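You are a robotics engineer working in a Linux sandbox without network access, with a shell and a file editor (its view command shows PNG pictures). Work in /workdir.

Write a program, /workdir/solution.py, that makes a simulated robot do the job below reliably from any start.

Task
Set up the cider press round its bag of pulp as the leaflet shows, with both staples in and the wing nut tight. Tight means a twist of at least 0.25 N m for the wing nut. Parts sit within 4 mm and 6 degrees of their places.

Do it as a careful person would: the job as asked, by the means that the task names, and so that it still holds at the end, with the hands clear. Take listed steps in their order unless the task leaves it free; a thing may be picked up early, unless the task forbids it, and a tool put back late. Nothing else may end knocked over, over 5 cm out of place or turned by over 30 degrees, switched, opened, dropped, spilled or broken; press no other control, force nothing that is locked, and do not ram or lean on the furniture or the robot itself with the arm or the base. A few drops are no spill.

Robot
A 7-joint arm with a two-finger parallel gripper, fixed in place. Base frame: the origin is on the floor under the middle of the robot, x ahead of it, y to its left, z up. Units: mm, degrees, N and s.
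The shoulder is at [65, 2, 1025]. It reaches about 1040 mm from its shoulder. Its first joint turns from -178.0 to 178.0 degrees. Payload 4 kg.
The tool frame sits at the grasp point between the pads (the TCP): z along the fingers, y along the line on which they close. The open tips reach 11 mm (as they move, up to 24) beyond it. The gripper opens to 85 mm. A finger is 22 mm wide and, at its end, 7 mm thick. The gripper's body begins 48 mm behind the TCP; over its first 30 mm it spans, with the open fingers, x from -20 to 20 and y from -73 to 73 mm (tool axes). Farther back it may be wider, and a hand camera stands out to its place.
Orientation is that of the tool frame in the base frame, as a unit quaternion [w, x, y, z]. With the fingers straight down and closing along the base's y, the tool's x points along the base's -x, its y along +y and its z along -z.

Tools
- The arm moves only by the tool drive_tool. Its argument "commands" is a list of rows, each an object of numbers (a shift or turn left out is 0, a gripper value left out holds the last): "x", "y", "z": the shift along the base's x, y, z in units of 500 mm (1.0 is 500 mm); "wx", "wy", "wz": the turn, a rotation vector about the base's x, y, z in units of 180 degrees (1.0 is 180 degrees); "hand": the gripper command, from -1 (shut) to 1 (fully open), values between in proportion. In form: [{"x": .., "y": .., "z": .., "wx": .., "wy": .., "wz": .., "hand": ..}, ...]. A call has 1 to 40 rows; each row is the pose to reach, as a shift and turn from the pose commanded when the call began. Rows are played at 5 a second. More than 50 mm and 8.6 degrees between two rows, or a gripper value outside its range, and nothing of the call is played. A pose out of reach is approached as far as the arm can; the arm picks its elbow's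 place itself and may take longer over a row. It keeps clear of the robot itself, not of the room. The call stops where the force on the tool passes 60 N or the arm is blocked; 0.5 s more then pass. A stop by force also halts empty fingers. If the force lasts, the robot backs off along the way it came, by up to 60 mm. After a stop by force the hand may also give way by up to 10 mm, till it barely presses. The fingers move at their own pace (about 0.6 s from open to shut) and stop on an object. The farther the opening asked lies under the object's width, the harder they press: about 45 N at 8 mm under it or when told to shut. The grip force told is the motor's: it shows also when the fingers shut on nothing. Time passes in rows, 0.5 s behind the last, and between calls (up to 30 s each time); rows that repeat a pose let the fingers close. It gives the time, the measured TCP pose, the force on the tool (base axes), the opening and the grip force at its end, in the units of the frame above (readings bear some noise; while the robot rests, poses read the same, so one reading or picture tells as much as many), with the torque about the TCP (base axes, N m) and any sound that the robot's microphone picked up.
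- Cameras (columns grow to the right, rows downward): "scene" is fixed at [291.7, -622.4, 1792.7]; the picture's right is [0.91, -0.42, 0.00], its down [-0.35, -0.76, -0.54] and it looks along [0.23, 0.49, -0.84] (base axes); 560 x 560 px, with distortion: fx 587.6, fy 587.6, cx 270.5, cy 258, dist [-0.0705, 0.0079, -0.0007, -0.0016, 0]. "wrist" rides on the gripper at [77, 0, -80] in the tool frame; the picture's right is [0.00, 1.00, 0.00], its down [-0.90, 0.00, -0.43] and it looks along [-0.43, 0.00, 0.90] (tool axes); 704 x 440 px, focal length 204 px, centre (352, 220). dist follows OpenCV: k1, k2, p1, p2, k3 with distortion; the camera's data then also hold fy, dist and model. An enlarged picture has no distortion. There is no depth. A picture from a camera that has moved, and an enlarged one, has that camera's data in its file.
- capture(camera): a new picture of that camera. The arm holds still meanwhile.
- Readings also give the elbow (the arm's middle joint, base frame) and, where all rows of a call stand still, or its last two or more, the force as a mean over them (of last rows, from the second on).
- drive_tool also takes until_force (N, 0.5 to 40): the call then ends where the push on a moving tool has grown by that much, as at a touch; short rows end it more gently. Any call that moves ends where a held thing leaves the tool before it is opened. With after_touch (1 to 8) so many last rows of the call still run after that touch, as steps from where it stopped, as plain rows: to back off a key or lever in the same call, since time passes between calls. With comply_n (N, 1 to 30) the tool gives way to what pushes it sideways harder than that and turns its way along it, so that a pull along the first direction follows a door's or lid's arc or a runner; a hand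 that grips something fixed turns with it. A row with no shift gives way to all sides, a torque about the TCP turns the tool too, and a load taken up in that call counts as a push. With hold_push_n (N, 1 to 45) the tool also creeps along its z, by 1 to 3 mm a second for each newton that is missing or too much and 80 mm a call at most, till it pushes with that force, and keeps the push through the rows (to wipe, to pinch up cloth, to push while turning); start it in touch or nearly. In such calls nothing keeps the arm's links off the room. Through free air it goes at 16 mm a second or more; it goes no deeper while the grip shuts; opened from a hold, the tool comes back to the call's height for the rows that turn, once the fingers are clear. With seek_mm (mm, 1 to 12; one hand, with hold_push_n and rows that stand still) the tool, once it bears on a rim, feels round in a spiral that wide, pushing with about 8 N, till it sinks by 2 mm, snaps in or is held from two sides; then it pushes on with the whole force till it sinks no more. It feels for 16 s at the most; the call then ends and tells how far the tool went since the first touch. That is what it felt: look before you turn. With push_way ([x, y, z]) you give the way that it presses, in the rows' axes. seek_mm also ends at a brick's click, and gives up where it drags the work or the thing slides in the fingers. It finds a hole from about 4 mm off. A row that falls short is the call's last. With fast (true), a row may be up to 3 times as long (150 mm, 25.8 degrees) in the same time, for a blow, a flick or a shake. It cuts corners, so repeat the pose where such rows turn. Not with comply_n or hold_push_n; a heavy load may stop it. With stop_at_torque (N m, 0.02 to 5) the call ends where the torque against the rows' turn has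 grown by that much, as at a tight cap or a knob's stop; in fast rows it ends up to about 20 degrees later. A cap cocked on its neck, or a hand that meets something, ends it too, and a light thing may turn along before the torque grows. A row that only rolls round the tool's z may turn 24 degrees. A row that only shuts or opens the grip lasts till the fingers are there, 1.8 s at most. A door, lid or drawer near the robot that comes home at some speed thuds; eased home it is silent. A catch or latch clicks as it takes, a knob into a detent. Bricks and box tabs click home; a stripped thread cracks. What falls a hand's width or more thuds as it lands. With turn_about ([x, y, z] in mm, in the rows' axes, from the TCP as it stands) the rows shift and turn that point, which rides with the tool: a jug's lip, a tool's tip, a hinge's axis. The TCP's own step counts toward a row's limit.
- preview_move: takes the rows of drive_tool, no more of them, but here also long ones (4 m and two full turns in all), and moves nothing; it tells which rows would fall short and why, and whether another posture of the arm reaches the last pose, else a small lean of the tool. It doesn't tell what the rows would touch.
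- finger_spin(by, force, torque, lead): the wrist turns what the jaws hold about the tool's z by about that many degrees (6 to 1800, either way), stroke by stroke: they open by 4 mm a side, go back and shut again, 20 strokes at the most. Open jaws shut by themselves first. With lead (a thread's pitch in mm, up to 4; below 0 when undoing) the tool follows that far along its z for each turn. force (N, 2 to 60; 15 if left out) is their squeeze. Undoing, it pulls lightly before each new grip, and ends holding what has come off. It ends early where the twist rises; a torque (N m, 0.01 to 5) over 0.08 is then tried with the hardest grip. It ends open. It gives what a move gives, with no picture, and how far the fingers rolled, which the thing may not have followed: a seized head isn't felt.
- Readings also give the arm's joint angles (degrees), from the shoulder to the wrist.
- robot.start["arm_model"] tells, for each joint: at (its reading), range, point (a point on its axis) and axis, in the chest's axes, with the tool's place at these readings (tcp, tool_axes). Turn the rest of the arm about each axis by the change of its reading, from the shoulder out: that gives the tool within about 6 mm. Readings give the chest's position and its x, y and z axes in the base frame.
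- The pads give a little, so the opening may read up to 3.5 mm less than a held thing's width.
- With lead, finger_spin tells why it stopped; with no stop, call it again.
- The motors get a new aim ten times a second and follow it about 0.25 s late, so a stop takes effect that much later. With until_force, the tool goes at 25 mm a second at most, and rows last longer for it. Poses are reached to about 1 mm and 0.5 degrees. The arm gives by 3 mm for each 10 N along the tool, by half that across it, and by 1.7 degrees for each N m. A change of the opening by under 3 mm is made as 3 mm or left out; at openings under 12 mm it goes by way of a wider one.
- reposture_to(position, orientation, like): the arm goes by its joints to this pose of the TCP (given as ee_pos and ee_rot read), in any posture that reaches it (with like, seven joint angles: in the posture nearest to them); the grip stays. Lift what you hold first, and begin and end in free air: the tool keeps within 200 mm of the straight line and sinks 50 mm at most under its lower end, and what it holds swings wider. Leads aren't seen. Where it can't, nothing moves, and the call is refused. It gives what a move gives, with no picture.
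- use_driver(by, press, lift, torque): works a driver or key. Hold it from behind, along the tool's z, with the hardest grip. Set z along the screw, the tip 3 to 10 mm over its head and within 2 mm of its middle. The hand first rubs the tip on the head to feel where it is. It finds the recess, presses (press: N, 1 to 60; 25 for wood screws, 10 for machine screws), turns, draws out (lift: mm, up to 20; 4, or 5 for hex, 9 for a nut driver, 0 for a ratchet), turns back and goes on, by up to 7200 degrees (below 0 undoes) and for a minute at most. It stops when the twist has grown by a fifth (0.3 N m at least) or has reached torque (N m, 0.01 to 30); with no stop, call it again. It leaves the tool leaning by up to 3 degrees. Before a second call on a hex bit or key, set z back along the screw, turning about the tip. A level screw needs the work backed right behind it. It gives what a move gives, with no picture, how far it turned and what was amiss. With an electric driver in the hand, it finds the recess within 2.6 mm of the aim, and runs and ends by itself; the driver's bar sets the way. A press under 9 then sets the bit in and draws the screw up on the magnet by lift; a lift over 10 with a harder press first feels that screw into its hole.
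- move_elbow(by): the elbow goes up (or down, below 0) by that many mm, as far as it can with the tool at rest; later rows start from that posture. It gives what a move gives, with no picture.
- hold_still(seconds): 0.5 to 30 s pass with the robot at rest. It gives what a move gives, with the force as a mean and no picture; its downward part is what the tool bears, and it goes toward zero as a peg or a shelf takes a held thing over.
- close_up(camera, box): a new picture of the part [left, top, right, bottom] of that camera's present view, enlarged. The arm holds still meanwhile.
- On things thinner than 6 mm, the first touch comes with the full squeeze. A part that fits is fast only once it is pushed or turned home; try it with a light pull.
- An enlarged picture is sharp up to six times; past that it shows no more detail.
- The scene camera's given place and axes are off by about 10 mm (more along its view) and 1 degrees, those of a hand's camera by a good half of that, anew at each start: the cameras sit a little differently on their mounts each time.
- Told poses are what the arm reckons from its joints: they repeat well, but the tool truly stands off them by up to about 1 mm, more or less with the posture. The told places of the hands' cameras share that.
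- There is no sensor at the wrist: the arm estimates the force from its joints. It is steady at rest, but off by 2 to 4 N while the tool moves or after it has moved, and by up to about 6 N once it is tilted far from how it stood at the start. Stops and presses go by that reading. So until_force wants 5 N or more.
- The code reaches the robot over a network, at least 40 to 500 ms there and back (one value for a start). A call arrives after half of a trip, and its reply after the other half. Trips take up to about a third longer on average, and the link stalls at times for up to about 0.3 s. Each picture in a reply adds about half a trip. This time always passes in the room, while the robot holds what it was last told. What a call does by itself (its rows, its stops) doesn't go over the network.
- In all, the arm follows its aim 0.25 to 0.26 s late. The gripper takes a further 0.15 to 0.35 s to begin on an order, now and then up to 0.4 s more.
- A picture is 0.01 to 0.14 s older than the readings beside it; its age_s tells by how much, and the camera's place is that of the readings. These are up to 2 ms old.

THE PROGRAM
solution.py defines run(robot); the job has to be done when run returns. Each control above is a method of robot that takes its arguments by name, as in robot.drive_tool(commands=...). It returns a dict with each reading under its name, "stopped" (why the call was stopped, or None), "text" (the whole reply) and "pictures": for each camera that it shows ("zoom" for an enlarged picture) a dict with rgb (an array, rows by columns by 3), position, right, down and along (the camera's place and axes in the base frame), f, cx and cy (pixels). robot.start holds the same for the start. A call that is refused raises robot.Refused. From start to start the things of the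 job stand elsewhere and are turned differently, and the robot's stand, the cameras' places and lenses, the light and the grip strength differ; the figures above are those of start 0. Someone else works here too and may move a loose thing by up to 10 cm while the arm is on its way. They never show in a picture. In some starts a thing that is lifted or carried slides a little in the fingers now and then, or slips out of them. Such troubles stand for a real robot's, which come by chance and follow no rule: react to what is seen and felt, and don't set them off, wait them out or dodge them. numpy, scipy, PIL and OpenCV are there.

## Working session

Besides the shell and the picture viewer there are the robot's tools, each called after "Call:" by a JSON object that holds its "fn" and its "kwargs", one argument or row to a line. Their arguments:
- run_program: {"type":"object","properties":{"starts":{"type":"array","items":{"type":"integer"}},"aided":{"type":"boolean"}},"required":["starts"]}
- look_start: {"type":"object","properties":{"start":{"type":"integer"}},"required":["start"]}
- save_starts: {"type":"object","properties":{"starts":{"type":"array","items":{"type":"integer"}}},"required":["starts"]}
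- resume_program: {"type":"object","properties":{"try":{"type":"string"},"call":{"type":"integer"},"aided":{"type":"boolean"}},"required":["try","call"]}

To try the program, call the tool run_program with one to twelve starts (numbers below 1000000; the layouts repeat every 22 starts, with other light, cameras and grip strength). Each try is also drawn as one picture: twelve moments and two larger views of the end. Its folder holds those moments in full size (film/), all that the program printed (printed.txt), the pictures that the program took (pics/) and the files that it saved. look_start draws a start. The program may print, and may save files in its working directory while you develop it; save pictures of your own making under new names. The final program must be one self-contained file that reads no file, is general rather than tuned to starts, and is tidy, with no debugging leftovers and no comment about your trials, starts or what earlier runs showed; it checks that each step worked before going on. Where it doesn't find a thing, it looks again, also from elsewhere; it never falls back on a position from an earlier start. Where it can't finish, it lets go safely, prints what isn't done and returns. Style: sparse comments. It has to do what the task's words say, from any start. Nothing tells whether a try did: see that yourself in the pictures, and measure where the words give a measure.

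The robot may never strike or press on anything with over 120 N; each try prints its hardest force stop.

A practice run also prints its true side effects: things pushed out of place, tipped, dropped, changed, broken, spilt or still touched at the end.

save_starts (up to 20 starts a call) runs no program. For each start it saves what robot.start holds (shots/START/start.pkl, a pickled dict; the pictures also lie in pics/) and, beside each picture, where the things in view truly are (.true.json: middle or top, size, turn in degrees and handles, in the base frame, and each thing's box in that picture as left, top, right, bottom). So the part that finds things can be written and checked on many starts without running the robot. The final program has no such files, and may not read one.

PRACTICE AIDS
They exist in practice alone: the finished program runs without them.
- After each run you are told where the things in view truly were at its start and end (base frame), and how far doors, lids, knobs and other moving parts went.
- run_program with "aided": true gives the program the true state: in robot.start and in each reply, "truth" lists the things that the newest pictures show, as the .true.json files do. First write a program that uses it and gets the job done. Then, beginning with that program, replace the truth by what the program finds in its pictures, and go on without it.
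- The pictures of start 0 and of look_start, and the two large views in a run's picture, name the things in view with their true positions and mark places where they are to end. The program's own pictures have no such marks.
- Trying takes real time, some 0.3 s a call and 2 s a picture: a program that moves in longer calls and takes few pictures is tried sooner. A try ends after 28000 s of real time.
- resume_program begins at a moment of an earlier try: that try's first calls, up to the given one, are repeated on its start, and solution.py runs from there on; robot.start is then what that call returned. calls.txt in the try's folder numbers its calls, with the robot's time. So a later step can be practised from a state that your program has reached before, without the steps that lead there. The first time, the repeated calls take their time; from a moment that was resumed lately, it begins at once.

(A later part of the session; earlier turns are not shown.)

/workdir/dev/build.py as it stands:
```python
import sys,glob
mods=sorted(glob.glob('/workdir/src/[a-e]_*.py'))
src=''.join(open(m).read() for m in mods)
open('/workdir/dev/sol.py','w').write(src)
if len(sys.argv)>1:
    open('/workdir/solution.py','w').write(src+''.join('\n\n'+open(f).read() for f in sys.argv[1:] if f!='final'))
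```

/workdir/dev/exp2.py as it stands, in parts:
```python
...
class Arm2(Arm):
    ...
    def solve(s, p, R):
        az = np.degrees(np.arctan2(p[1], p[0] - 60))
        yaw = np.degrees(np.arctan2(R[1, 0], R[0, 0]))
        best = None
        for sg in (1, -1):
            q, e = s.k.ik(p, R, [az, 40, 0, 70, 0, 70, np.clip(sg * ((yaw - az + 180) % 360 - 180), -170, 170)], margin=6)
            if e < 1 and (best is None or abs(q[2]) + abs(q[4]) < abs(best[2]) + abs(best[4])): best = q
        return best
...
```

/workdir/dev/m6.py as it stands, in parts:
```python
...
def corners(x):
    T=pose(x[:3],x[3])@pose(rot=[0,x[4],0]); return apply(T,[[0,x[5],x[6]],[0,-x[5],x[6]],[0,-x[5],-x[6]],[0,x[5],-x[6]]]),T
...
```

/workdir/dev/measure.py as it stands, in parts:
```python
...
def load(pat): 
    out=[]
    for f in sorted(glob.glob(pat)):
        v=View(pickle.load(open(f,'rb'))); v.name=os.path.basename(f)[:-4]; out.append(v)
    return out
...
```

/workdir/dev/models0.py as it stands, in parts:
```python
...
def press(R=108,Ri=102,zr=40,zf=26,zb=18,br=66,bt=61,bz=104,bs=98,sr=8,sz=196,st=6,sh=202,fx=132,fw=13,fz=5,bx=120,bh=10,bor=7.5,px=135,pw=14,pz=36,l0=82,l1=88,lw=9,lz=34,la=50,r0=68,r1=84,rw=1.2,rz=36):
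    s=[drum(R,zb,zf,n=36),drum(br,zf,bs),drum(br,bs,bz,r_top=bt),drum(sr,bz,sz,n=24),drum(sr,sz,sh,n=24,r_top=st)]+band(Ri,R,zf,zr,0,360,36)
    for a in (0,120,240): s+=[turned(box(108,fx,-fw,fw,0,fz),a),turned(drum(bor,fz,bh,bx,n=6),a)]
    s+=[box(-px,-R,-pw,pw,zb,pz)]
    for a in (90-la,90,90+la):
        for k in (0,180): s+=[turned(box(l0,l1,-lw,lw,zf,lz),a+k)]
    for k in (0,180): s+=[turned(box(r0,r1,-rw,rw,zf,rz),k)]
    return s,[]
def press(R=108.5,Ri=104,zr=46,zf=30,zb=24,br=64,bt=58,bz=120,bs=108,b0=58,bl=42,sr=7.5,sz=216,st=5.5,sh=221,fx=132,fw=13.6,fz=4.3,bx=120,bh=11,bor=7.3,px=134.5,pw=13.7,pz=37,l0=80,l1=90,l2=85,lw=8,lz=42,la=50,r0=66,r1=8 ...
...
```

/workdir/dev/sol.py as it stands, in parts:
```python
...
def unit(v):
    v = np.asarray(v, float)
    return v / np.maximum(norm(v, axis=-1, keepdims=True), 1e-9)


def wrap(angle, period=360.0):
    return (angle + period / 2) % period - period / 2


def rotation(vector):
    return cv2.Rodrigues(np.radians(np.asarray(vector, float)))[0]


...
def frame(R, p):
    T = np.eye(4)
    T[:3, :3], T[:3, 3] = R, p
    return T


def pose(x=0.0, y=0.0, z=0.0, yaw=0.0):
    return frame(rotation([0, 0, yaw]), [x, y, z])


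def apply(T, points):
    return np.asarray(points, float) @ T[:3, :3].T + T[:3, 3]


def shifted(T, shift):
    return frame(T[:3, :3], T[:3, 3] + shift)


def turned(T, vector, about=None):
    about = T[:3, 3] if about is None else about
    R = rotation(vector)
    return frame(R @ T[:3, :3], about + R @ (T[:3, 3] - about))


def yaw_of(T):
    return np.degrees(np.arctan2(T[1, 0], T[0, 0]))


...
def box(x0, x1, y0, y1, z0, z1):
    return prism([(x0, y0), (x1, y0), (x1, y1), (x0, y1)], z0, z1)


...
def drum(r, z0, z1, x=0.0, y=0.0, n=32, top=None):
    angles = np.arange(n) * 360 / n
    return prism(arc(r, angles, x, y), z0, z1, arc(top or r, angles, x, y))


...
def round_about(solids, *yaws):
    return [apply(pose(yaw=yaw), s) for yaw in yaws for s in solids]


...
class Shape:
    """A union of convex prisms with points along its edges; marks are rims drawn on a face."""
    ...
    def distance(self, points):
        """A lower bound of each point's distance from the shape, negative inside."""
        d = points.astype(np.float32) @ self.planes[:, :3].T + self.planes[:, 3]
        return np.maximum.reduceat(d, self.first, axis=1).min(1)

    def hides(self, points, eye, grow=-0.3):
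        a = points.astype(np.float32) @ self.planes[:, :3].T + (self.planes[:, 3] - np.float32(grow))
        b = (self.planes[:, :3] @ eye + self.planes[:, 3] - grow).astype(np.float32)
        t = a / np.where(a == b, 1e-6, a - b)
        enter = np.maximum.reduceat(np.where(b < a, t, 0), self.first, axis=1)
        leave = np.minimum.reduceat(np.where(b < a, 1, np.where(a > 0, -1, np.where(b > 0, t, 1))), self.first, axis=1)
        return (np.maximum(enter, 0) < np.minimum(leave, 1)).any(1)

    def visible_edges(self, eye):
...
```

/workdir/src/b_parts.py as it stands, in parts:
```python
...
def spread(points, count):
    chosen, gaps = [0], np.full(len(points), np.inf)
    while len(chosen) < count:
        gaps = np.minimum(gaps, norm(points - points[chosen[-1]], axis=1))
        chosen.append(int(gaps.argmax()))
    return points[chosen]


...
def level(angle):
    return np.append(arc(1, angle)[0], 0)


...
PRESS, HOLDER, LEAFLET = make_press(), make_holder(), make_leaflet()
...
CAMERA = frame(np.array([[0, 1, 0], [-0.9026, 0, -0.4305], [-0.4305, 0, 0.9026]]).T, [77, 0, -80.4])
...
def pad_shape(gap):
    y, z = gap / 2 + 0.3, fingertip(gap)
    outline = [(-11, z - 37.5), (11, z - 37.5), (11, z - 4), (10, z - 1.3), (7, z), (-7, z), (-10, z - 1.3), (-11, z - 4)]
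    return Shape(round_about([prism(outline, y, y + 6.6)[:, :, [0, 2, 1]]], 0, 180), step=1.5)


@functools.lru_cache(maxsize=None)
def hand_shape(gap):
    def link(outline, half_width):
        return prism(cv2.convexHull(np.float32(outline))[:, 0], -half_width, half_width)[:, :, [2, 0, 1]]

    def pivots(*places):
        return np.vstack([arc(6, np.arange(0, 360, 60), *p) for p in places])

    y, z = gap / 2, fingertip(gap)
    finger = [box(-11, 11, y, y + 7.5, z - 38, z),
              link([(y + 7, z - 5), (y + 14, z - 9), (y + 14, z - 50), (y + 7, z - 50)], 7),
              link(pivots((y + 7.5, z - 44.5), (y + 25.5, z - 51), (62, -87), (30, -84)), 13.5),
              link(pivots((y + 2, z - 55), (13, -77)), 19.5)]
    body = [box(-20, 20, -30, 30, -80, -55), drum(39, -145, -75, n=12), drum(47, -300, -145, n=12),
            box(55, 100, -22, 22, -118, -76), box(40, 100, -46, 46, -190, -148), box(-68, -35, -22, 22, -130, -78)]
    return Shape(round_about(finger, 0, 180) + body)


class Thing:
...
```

```bash
cd /workdir/src && python3 - <<'EOF'
s=open('b_parts.py').read()
s=s.replace("def hand_shape(gap):","def hand_shape(gap, wrist=True):")
s=s.replace("""    body = [box(-20, 20, -30, 30, -80, -55), drum(39, -145, -75, n=12), drum(47, -300, -145, n=12),
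            box(55, 100, -22, 22, -118, -76), box(40, 100, -46, 46, -190, -148), box(-68, -35, -22, 22, -130, -78)]
    return Shape(round_about(finger, 0, 180) + body)""","""    palm = [box(-20, 20, -30, 30, -80, -52), drum(39, -145, -72, n=12)]
    behind = [drum(47, -300, -145, n=12), box(55, 100, -22, 22, -118, -72), box(40, 100, -46, 46, -190, -148),
              box(-68, -35, -22, 22, -130, -78)]
    return Shape(round_about(finger, 0, 180) + palm + (behind if wrist else []))""")
open('b_parts.py','w').write(s)
EOF
cat > c_see.py <<'EOF'

# ---------------------------------------------------------------- seeing

ON_TABLE = (30, 30, 0.05, 0.02, 0.02, 30)
ANY_WAY = (20, 20, 10, 8, 8, 15)


def ramp(x, zero, one):
    return np.clip((x - zero) / (one - zero), 0, 1)


class View:
    """One picture of the hand camera; mount is where the camera truly sits against its told place."""

    def __init__(self, picture, gap, mount):
        self.rgb = picture['rgb']
        self.size = np.array(self.rgb.shape[1::-1])
        self.f, self.centre = picture['f'], np.array([picture['cx'], picture['cy']]) - 0.5
        axes = np.array([picture['right'], picture['down'], picture['along']]).T
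        self.told = frame(Rotation.from_matrix(axes).as_matrix(), picture['position'])
        self.tool, self.gap = self.told @ inv(CAMERA), round(gap * 2) / 2
        self.T = self.told @ mount
        self.tone = cv2.GaussianBlur(np.log(self.rgb.astype(np.float32) + 25), (0, 0), 0.8)

    @property
    def eye(self):
        return self.T[:3, 3]

    def project(self, points):
        q = (points - self.eye) @ self.T[:3, :3]
        return self.centre + self.f * q[..., :2] / np.maximum(q[..., 2:], 1)

    def holds(self, uv, margin=3):
        return ((uv > margin) & (uv < self.size - 1 - margin)).all(-1)

    def blocked(self, points, things):
        hidden = np.zeros(len(points), bool)
        for shape, T in [(hand_shape(self.gap, False), self.tool)] + [(t.kind.shape, t.T) for t in things]:
            rays, reach = points - self.eye, apply(T, shape.middle) - self.eye
            nearest = rays * np.clip(rays @ reach / (rays * rays).sum(1), 0, 1)[:, None]
            near = ~hidden & (norm(nearest - reach, axis=1) < shape.radius)
            if near.any():
                hidden[near] = shape.hides(apply(inv(T), points[near]), apply(inv(T), self.eye), 0.5)
        return hidden

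    def open_area(self, things):
        """Mask of the pixels that neither the fingers nor these things cover."""
        mask = np.ones(self.size[::-1], np.uint8)
        for shape, T in [(hand_shape(self.gap, False), self.tool)] + [(t.kind.shape, t.T) for t in things]:
            for solid in shape.solids:
                uv = np.clip(self.project(apply(T, solid.reshape(-1, 3))), -20000, 20000)
                cv2.fillConvexPoly(mask, cv2.convexHull(uv.round().astype(np.int32)), 0)
        return cv2.erode(mask, np.ones((5, 5), np.uint8))

    @functools.cached_property
    def colours(self):
        """How much each pixel looks like each material, judged against the grey of the table."""
        log = np.log(cv2.GaussianBlur(self.rgb.astype(np.float32), (0, 0), 0.7) + 10)
        a, b, light = log[..., 0] - log[..., 1], log[..., 1] - log[..., 2], log.mean(2)
        grey = (self.open_area([]) > 0) & (abs(a) < 0.3) & (b > -0.2) & (b < 0.35) & (light > 3.9)
        for _ in range(2):
            ref = [np.median(c[grey]) if grey.any() else 0 for c in (a, b, light)]
            grey &= (abs(a - ref[0]) < 0.07) & (abs(b - ref[1]) < 0.1)
        a, b, light = a - ref[0], b - ref[1], light - ref[2]
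        plain = ramp(abs(a), 0.18, 0.1) * ramp(abs(b), 0.22, 0.14)
        return {'red': ramp(a - 0.5 * np.maximum(b, 0), 0.34, 0.5),
                'wood': ramp(a, 0.0, 0.08) * ramp(b, 0.1, 0.2) * ramp(a - b, 0.3, 0.18),
                'green': ramp(a, -0.08, -0.18),
                'dark': ramp(light, -0.3, -0.55) * plain,
                'brown': ramp(a, 0.08, 0.16) * ramp(a, 0.52, 0.42) * ramp(light, -0.1, -0.3) * ramp(b - a, 0.06, -0.02),
                'white': ramp(light, 0.1, 0.25) * plain}

    def nearest_edges(self, uv, across, reach):
        """Offset (px) and strength of the best edge within reach of each point, across its line."""
        steps = np.arange(-int(reach) - 2, int(reach) + 3, dtype=np.float32)
        strip = 0
        for side in (-1.5, 0, 1.5):
            xy = (uv + side * across[:, ::-1] * [1, -1])[:, None] + steps[None, :, None] * across[:, None]
            strip = strip + cv2.remap(self.tone, xy.astype(np.float32), None, cv2.INTER_LINEAR,
                                      borderMode=cv2.BORDER_REPLICATE) / 3
        slope = norm(strip[:, 2:] - strip[:, :-2], axis=2)
        peak = (slope[:, 1:-1] >= slope[:, :-2]) & (slope[:, 1:-1] >= slope[:, 2:])
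        best = (peak * np.sqrt(slope[:, 1:-1]) * np.exp(-0.7 * (steps[2:-2] / reach) ** 2)).argmax(1)
        row = np.arange(len(uv))
        before, at, after = (slope[row, best + k] for k in range(3))
        fine = np.clip(0.5 * (before - after) / np.minimum(before - 2 * at + after, -1e-6), -0.5, 0.5)
        return steps[2:-2][best] + fine, at * peak[row, best]


class Match:
    """The edges of a shape at a pose, each paired with the nearest edge in a view."""

    def __init__(self, shape, T, view, reach, others=None):
        rows = shape.visible_edges(apply(inv(T), view.eye))
        points, along = apply(T, rows[:, 0]), rows[:, 1] @ T[:3, :3].T
        keep = view.holds(view.project(points))
        if others is not None:
            keep[keep] = ~view.blocked(points[keep], others)
        rays = unit(points - view.eye)
        keep &= norm(np.cross(rays, along), axis=1) > 0.3
        self.points, self.count = points[keep], int(keep.sum())
        self.way = unit(np.cross(rays[keep], along[keep]))
        self.miss = self.weight = self.met = np.zeros(0)
        if self.count:
            uv = view.project(self.points)
            line = view.project(self.points + 0.2 * along[keep]) - uv
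            across = unit(line[:, ::-1] * [1, -1])
            scale = ((view.project(self.points + 0.2 * self.way) - uv) * across).sum(1) / 0.2
            pixels = max(2.0, reach * np.median(abs(scale)))
            offset, strength = view.nearest_edges(uv, across, pixels)
            self.miss = offset / scale
            self.met = (strength > 0.05) & ((abs(offset) < 1.0) | (abs(self.miss) < 0.6))
            self.weight = (ramp(strength, 0.02, 0.15) / (1 + (offset / max(0.7, 0.35 * pixels)) ** 2) ** 2
                           * min(1, 150 / self.count) / (0.3 ** 2 + (0.5 / scale) ** 2))

    def jacobian(self, about, axes):
        return np.c_[self.way @ axes, np.radians(np.cross(self.points - about, self.way) @ axes)]


def nudged(T, step, about, axes):
    return shifted(turned(T, axes @ step[3:], about), axes @ step[:3])


def fit(thing, views, reaches, others=(), sigma=ON_TABLE, axes=np.eye(3)):
    """Moves the thing until its edges lie on those in the views; returns the share that does."""
    stiffness, total = 1 / np.square(sigma), np.zeros(6)
    if not thing.kind.period and sigma is ON_TABLE:
        stiffness[5] = 1e4
    for reach in reaches:
        H, g = np.diag(stiffness), -stiffness * total
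        for view in views:
            m = Match(thing.kind.shape, thing.T, view, reach, others)
            J = m.jacobian(thing.middle, axes)
            H, g = H + J.T @ (J * m.weight[:, None]), g + J.T @ (m.weight * m.miss)
        step = np.linalg.solve(H, g)
        thing.T, total = nudged(thing.T, step, thing.middle, axes), total + step
    return agreement(thing, views, others)


def agreement(thing, views, others=()):
    met = np.concatenate([Match(thing.kind.shape, thing.T, v, 1.0, others).met for v in views])
    return met.sum() / (len(met) + 10)


def colour_share(thing, views, others=()):
    colour, spots = next(iter(thing.kind.spots.items()))
    points, seen = apply(thing.T, spots), []
    for view in views:
        uv = view.project(points)
        uv = uv[view.holds(uv) & ~view.blocked(points, others)].round().astype(int)
        seen += list(view.colours[colour][uv[:, 1], uv[:, 0]])
    return sum(seen) / (len(seen) + 1)


def calibrate(press, views, mount, reaches, others=()):
    """Fits the press and the camera's mount together, from the press and the pads in several views."""
    stiffness = 1 / np.square([20, 20, 10, 0.02, 0.02, 10] + [20, 20, 20, 3, 3, 3])
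    for reach in reaches:
        H, g = np.diag(stiffness), np.zeros(12)
        for view in views:
            view.T = view.told @ mount
            for m, fixed in ((Match(PRESS.shape, press.T, view, reach, others), 1),
                             (Match(pad_shape(view.gap), view.tool, view, reach / 2), 0)):
                J = np.c_[fixed * m.jacobian(press.T[:3, 3], np.eye(3)), -m.jacobian(view.eye, view.T[:3, :3])]
                weight = m.weight * (1 if fixed else 0.1)
                H, g = H + J.T @ (J * weight[:, None]), g + J.T @ (weight * m.miss)
        step = np.linalg.solve(H, g)
        press.T = nudged(press.T, step[:6], press.T[:3, 3], np.eye(3))
        mount = mount @ frame(rotation(step[9:]), step[6:9])
    for view in views:
        view.T = view.told @ mount
    return mount


class Search:
    """Finds things on a level patch (its frame and x, y limits) by colour, then by their edges."""
    CELL, PAD = 3.0, 80

    def __init__(self, views, patch, limits, known):
        self.views, self.patch, self.known = views, patch, list(known)
        margin = self.CELL * self.PAD
        self.xs, self.ys = (np.arange(a - margin, b + margin, self.CELL) for a, b in (limits[:2], limits[2:]))
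        self.cover([])

    def cover(self, things):
        self.known += things
        self.open, self.layers = [v.open_area(self.known).astype(np.float32) for v in self.views], {}

    def layer(self, colour, height):
        """How well the views agree that this colour is at each cell of this level."""
        if (colour, height) not in self.layers:
            cells = apply(self.patch, np.stack(np.meshgrid(self.xs, self.ys, [height], indexing='ij'), -1)[:, :, 0])
            seen, value = [], []
            for view, area in zip(self.views, self.open):
                uv = view.project(cells).astype(np.float32)
                seen.append(cv2.remap(area, uv, None, cv2.INTER_NEAREST))
                value.append(cv2.remap(view.colours[colour], uv, None, cv2.INTER_LINEAR))
            seen, value = np.array(seen), np.array(value)
            mean = (seen * value).sum(0) / np.maximum(seen.sum(0), 1)
            least = (value + 1 - seen).min(0)
            self.layers[colour, height] = np.where(seen.any(0), (mean + np.minimum(least, mean)) / 2, 0.25)
        return self.layers[colour, height]

    def guesses(self, kind, rest, count):
        lying = Shape([apply(rest, s) for s in kind.shape.solids])
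        low, high = lying.corners.min(0), lying.corners.max(0)
        grid = np.mgrid[low[0] - 12:high[0] + 12:3, low[1] - 12:high[1] + 12:3].reshape(2, -1).T
        away = np.min([lying.distance(np.c_[grid, np.full(len(grid), z)]) for z in np.arange(2, high[2], 12)], axis=0)
        ring = spread(grid[(away > 7) & (away < 11)], 20)
        groups = [(colour, apply(rest, spots), 0.3 if k else 1.0) for k, (colour, spots) in enumerate(kind.spots.items())]
        total = sum(weight for _, _, weight in groups)
        groups.append((groups[0][0], np.c_[ring, np.full(len(ring), min(high[2] / 2, 40))], -0.6))
        upright = np.allclose(rest[:3, :3], np.eye(3))
        period = kind.period if upright else 360
        yaws = np.arange(0, max(period, 1), min(10, 450 / lying.radius))
        nx, ny = len(self.xs) - 2 * self.PAD, len(self.ys) - 2 * self.PAD
        scores = np.zeros((len(yaws), nx, ny), np.float32)
        for score, yaw in zip(scores, yaws):
            for colour, spots, weight in groups:
                for x, y, z in apply(pose(yaw=yaw), spots):
                    i, j = self.PAD + round(x / self.CELL), self.PAD + round(y / self.CELL)
                    score += weight / total / len(spots) * self.layer(colour, 6 * round(z / 6))[i:i + nx, j:j + ny]
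        for _ in range(count):
            k, i, j = np.unravel_index(scores.argmax(), scores.shape)
            if scores[k, i, j] < 0.2:
                return
            yield self.patch @ pose(self.xs[self.PAD + i], self.ys[self.PAD + j], 0, yaws[k]) @ rest
            near = abs(wrap(yaws - yaws[k], max(period, 1))) < 3.1 * (yaws[1] if len(yaws) > 1 else 1)
            scores[near, max(i - 4, 0):i + 5, max(j - 4, 0):j + 5] = 0

    def best(self, kind, rest=np.eye(4), tries=8, sigma=ON_TABLE):
        found = [(0.0, None)]
        for T in self.guesses(kind, rest, tries):
            thing = Thing(kind, T)
            edges = fit(thing, self.views, (7, 6, 5, 4, 3, 2, 1.5), self.known, sigma)
            if gap_between(thing.kind.shape.skin, thing.T, self.known) > -4:
                found.append((edges * np.sqrt(colour_share(thing, self.views, self.known)), thing))
                if found[-1][0] > 0.72:
                    break
        return max(found, key=lambda f: f[0])


def gap_between(points, T, things, limit=30.0):
    """The least distance from points given in the frame T to these things, up to the limit."""
    points = apply(T, points)
    for thing in things:
        near = norm(points - thing.middle, axis=1) < thing.kind.shape.radius + limit
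        if near.any():
            limit = min(limit, float(thing.kind.shape.distance(apply(inv(thing.T), points[near])).min()))
    return limit

EOF
cd ../dev && python3 build.py && cat > t_press.py <<'EOF'
from sol import *
import pickle,json,time
np.set_printoptions(suppress=True,precision=2,linewidth=160)
for s in range(0,40,2):
    d=pickle.load(open(f'../shots/{s}/start.pkl','rb')); v=View(d['pictures']['wrist'],85,np.eye(4)); sc=d['pictures']['scene']
    c=sc['position']+sc['along']*(740-sc['position'][2])/sc['along'][2]
    t=time.time(); q,p=Search([v],pose(c[0],c[1],740),(-300,300,-300,300),[]).best(PRESS,sigma=(30,30,10,.02,.02,30),tries=4)
    print(s,c.round(),round(q,2),p and (p.T[:3,3],round(yaw_of(p.T),1)),round(time.time()-t,1))
EOF
python3 t_press.py
```

```text
0 [575.  -4. 740.] 0.47 (array([620.57, -49.27, 738.02]), np.float64(177.7)) 1.2
2 [609.  44. 740.] 0.41 (array([608.13,   6.32, 746.54]), np.float64(-158.0)) 0.9
4 [ 564. -120.  740.] 0.38 (array([521.53, -35.65, 733.22]), np.float64(137.4)) 0.9
6 [ 775. -207.  740.] 0.42 (array([575.02, -95.36, 744.02]), np.float64(157.8)) 0.9
8 [705. 139. 740.] 0.27 (array([565.6 ,  43.26, 733.99]), np.float64(178.6)) 0.9
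10 [ 659. -110.  740.] 0.23 (array([526.78,   4.59, 738.34]), np.float64(112.1)) 0.9
12 [497. -90. 740.] 0.49 (array([626.79, -49.89, 733.25]), np.float64(172.3)) 0.9
14 [360. 428. 740.] 0.43 (array([365.73, 434.21, 734.68]), np.float64(-132.9)) 0.9
16 [647.  21. 740.] 0.42 (array([563.81,  49.64, 738.97]), np.float64(119.8)) 0.9
18 [631. -82. 740.] 0.49 (array([565.44,   0.04, 736.22]), np.float64(-0.6)) 0.9
20 [790.  98. 740.] 0.48 (array([563.68,  -9.97, 742.24]), np.float64(-0.2)) 0.9
22 [539. -36. 740.] 0.36 (array([614.97, -45.34, 743.08]), np.float64(-157.4)) 0.9
24 [599.  23. 740.] 0.58 (array([612.61,  -5.28, 739.81]), np.float64(-1.6)) 0.9
26 [515. -43. 740.] 0.59 (array([521.18, -51.44, 737.48]), np.float64(-0.1)) 0.9
28 [600.  31. 740.] 0.42 (array([556.83, -98.32, 738.49]), np.float64(-179.9)) 0.9
30 [605.  78. 740.] 0.45 (array([565.3 ,  48.52, 735.36]), np.float64(177.2)) 0.9
32 [ 568. -132.  740.] 0.35 (array([522.58,  16.5 , 738.86]), np.float64(96.2)) 0.9
34 [658. -59. 740.] 0.48 (array([623.96, -37.22, 743.3 ]), np.float64(-179.3)) 0.9
36 [369. 513. 740.] 0.44 (array([359.84, 435.67, 730.7 ]), np.float64(-172.8)) 0.9
38 [629.  95. 740.] 0.45 (array([564.82,  40.83, 736.39]), np.float64(120.3)) 0.9
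```

```bash
cd /workdir; ls; ls src dev runs; cat src/a_geo.py
```

```text
dev
pics
runs
shots
solution.py
src
start0
dev:
build.py
col.py
exp2.py
explib.py
geo.py
kin.py
m1.py
m2.py
m3.py
m5.py
m6.py
m7.py
measure.py
models0.py
mont.py
sol.py
t_press.py

runs:
002_start3
004_start0
005_start0
006_start0
007_start7
008_start18

src:
a_geo.py
b_parts.py
c_see.py
"""Sets up the cider press: basket halves, staples, half lids, blocks, pressure plate, wing nut."""
import functools
import itertools

import cv2
import numpy as np
from numpy.linalg import inv, norm
from scipy.spatial.transform import Rotation

# ---------------------------------------------------------------- geometry (mm, degrees, 4x4 poses)

UP = np.array([0.0, 0.0, 1.0])


def unit(v):
    v = np.asarray(v, float)
    return v / np.maximum(norm(v, axis=-1, keepdims=True), 1e-9)


def wrap(angle, period=360.0):
    return (angle + period / 2) % period - period / 2


def rotation(vector):
    return cv2.Rodrigues(np.radians(np.asarray(vector, float)))[0]


def rotvec(R):
    return Rotation.from_matrix(R[:3, :3]).as_rotvec(degrees=True)


def frame(R, p):
    T = np.eye(4)
    T[:3, :3], T[:3, 3] = R, p
    return T


def pose(x=0.0, y=0.0, z=0.0, yaw=0.0):
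    return frame(rotation([0, 0, yaw]), [x, y, z])


def apply(T, points):
    return np.asarray(points, float) @ T[:3, :3].T + T[:3, 3]


def shifted(T, shift):
    return frame(T[:3, :3], T[:3, 3] + shift)


def turned(T, vector, about=None):
    about = T[:3, 3] if about is None else about
    R = rotation(vector)
    return frame(R @ T[:3, :3], about + R @ (T[:3, 3] - about))


def yaw_of(T):
    return np.degrees(np.arctan2(T[1, 0], T[0, 0]))


def angle_between(a, b):
    return np.degrees(np.arccos(np.clip(unit(a) @ unit(b), -1, 1)))


def prism(outline, z0, z1, top=None):
    ends = (outline, z0), (outline if top is None else top, z1)
    return np.array([np.c_[o, np.full(len(o), z)] for o, z in ends], float)


def box(x0, x1, y0, y1, z0, z1):
    return prism([(x0, y0), (x1, y0), (x1, y1), (x0, y1)], z0, z1)


def arc(r, angles, x=0.0, y=0.0):
    return np.c_[x + r * np.cos(np.radians(angles)), y + r * np.sin(np.radians(angles))]


def drum(r, z0, z1, x=0.0, y=0.0, n=32, top=None):
    angles = np.arange(n) * 360 / n
    return prism(arc(r, angles, x, y), z0, z1, arc(top or r, angles, x, y))


def band(r0, r1, z0, z1, angles):
    inner, outer = arc(r0, angles), arc(r1, angles)
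    return [prism([inner[k], outer[k], outer[k + 1], inner[k + 1]], z0, z1) for k in range(len(angles) - 1)]


def round_about(solids, *yaws):
    return [apply(pose(yaw=yaw), s) for yaw in yaws for s in solids]


def face_normals(solid):
    """Outward normals of a prism's sides, then of its two ends, and a point on each."""
    middle = solid.mean((0, 1))
    ahead = np.roll(solid, -1, axis=1)
    sides = np.cross(ahead[0] - solid[0], solid[1] - solid[0])
    normals = unit(np.vstack([sides, np.cross(solid - middle, ahead - middle).sum(1)]))
    at = np.vstack([solid[0], solid[:, 0]])
    return normals * np.sign(((at - middle) * normals).sum(1))[:, None], at


def surface_points(solids, step):
    points = []
    for s in solids:
        loop = np.hstack([np.linspace(s[:, k - 1], s[:, k], int(norm(s[0, k] - s[0, k - 1]) / step) + 1,
                                      endpoint=False).swapaxes(0, 1) for k in range(s.shape[1])])
        points.append(np.linspace(loop[0], loop[1], int(norm(loop[1, 0] - loop[0, 0]) / step) + 2).reshape(-1, 3))
        for end in loop:
            rings = int(norm(end - end.mean(0), axis=1).min() / step) + 1
            points.append(np.linspace(end.mean(0), end, rings, endpoint=False).reshape(-1, 3))
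    points = np.vstack(points)
    return points[np.unique(np.round(points / (0.5 * step)), axis=0, return_index=True)[1]]


class Shape:
    """A union of convex prisms with points along its edges; marks are rims drawn on a face."""

    def __init__(self, solids, marks=(), step=3.0):
        self.solids = solids
        faces = [face_normals(s) for s in solids]
        self.planes = np.vstack([np.c_[n, -(n * at).sum(1)] for n, at in faces]).astype(np.float32)
        self.first = np.cumsum([0] + [len(n) for n, _ in faces[:-1]])
        self.corners = np.vstack([s.reshape(-1, 3) for s in solids])
        self.middle = (self.corners.min(0) + self.corners.max(0)) / 2
        self.radius = norm(self.corners - self.middle, axis=1).max()
        self.marks, self.step = marks, step

    def skin(self):
        return surface_points(self.solids, 6.0)

    def edges(self):
        """Rows of point, direction and the normals of the two faces; and which rows are marks."""
        rows, marked = [], []
        for k, s in enumerate([*self.solids, *self.marks]):
            normals, n, mark = face_normals(s)[0], s.shape[1], k >= len(self.solids)
            for i in range(n):
                lines = [(s[1, i], s[1, (i + 1) % n], n + 1), (s[0, i], s[0, (i + 1) % n], n),
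                         (s[0, i], s[1, i], (i - 1) % n)]
                for a, b, other in lines[:1 if mark else 3]:
                    count = max(1, round(norm(b - a) / self.step))
                    rows += [(a + (b - a) * (j + 0.5) / count, unit(b - a), normals[i], normals[other])
                             for j in range(count)]
                    marked += [mark] * count
        rows, marked = np.array(rows), np.array(marked)
        point, _, one, two = rows.swapaxes(0, 1)
        flush = np.zeros(len(rows), bool)
        for f, g in ((one, two), (two, one)):
            beyond = point + 0.6 * unit(g - f * (f * g).sum(1, keepdims=True))
            flush |= (self.distance(beyond - 0.25 * f) < 0) & (self.distance(beyond + 0.25 * f) > 0)
        keep = marked | ~(flush & ((one * two).sum(1) < 0.85)) & (self.distance(point) > -0.2)
        return rows[keep], marked[keep]

    def distance(self, points):
        """A lower bound of each point's distance from the shape, negative inside."""
        d = points.astype(np.float32) @ self.planes[:, :3].T + self.planes[:, 3]
        return np.maximum.reduceat(d, self.first, axis=1).min(1)

    def hides(self, points, eye, grow=-0.3):
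        a = points.astype(np.float32) @ self.planes[:, :3].T + (self.planes[:, 3] - np.float32(grow))
        b = (self.planes[:, :3] @ eye + self.planes[:, 3] - grow).astype(np.float32)
        t = a / np.where(a == b, 1e-6, a - b)
        enter = np.maximum.reduceat(np.where(b < a, t, 0), self.first, axis=1)
        leave = np.minimum.reduceat(np.where(b < a, 1, np.where(a > 0, -1, np.where(b > 0, t, 1))), self.first, axis=1)
        return (np.maximum(enter, 0) < np.minimum(leave, 1)).any(1)

    def visible_edges(self, eye):
        rows, marked = self.edges
        point, _, one, two = rows.swapaxes(0, 1)
        front1, front2 = (((eye - point) * n).sum(1) > 0 for n in (one, two))
        crease = front1 & ((one * two).sum(1) < 0.85)
        rows = rows[np.where(marked, front2, (front1 ^ front2) | crease)]
        return rows[~self.hides(rows[:, 0], eye)]
```

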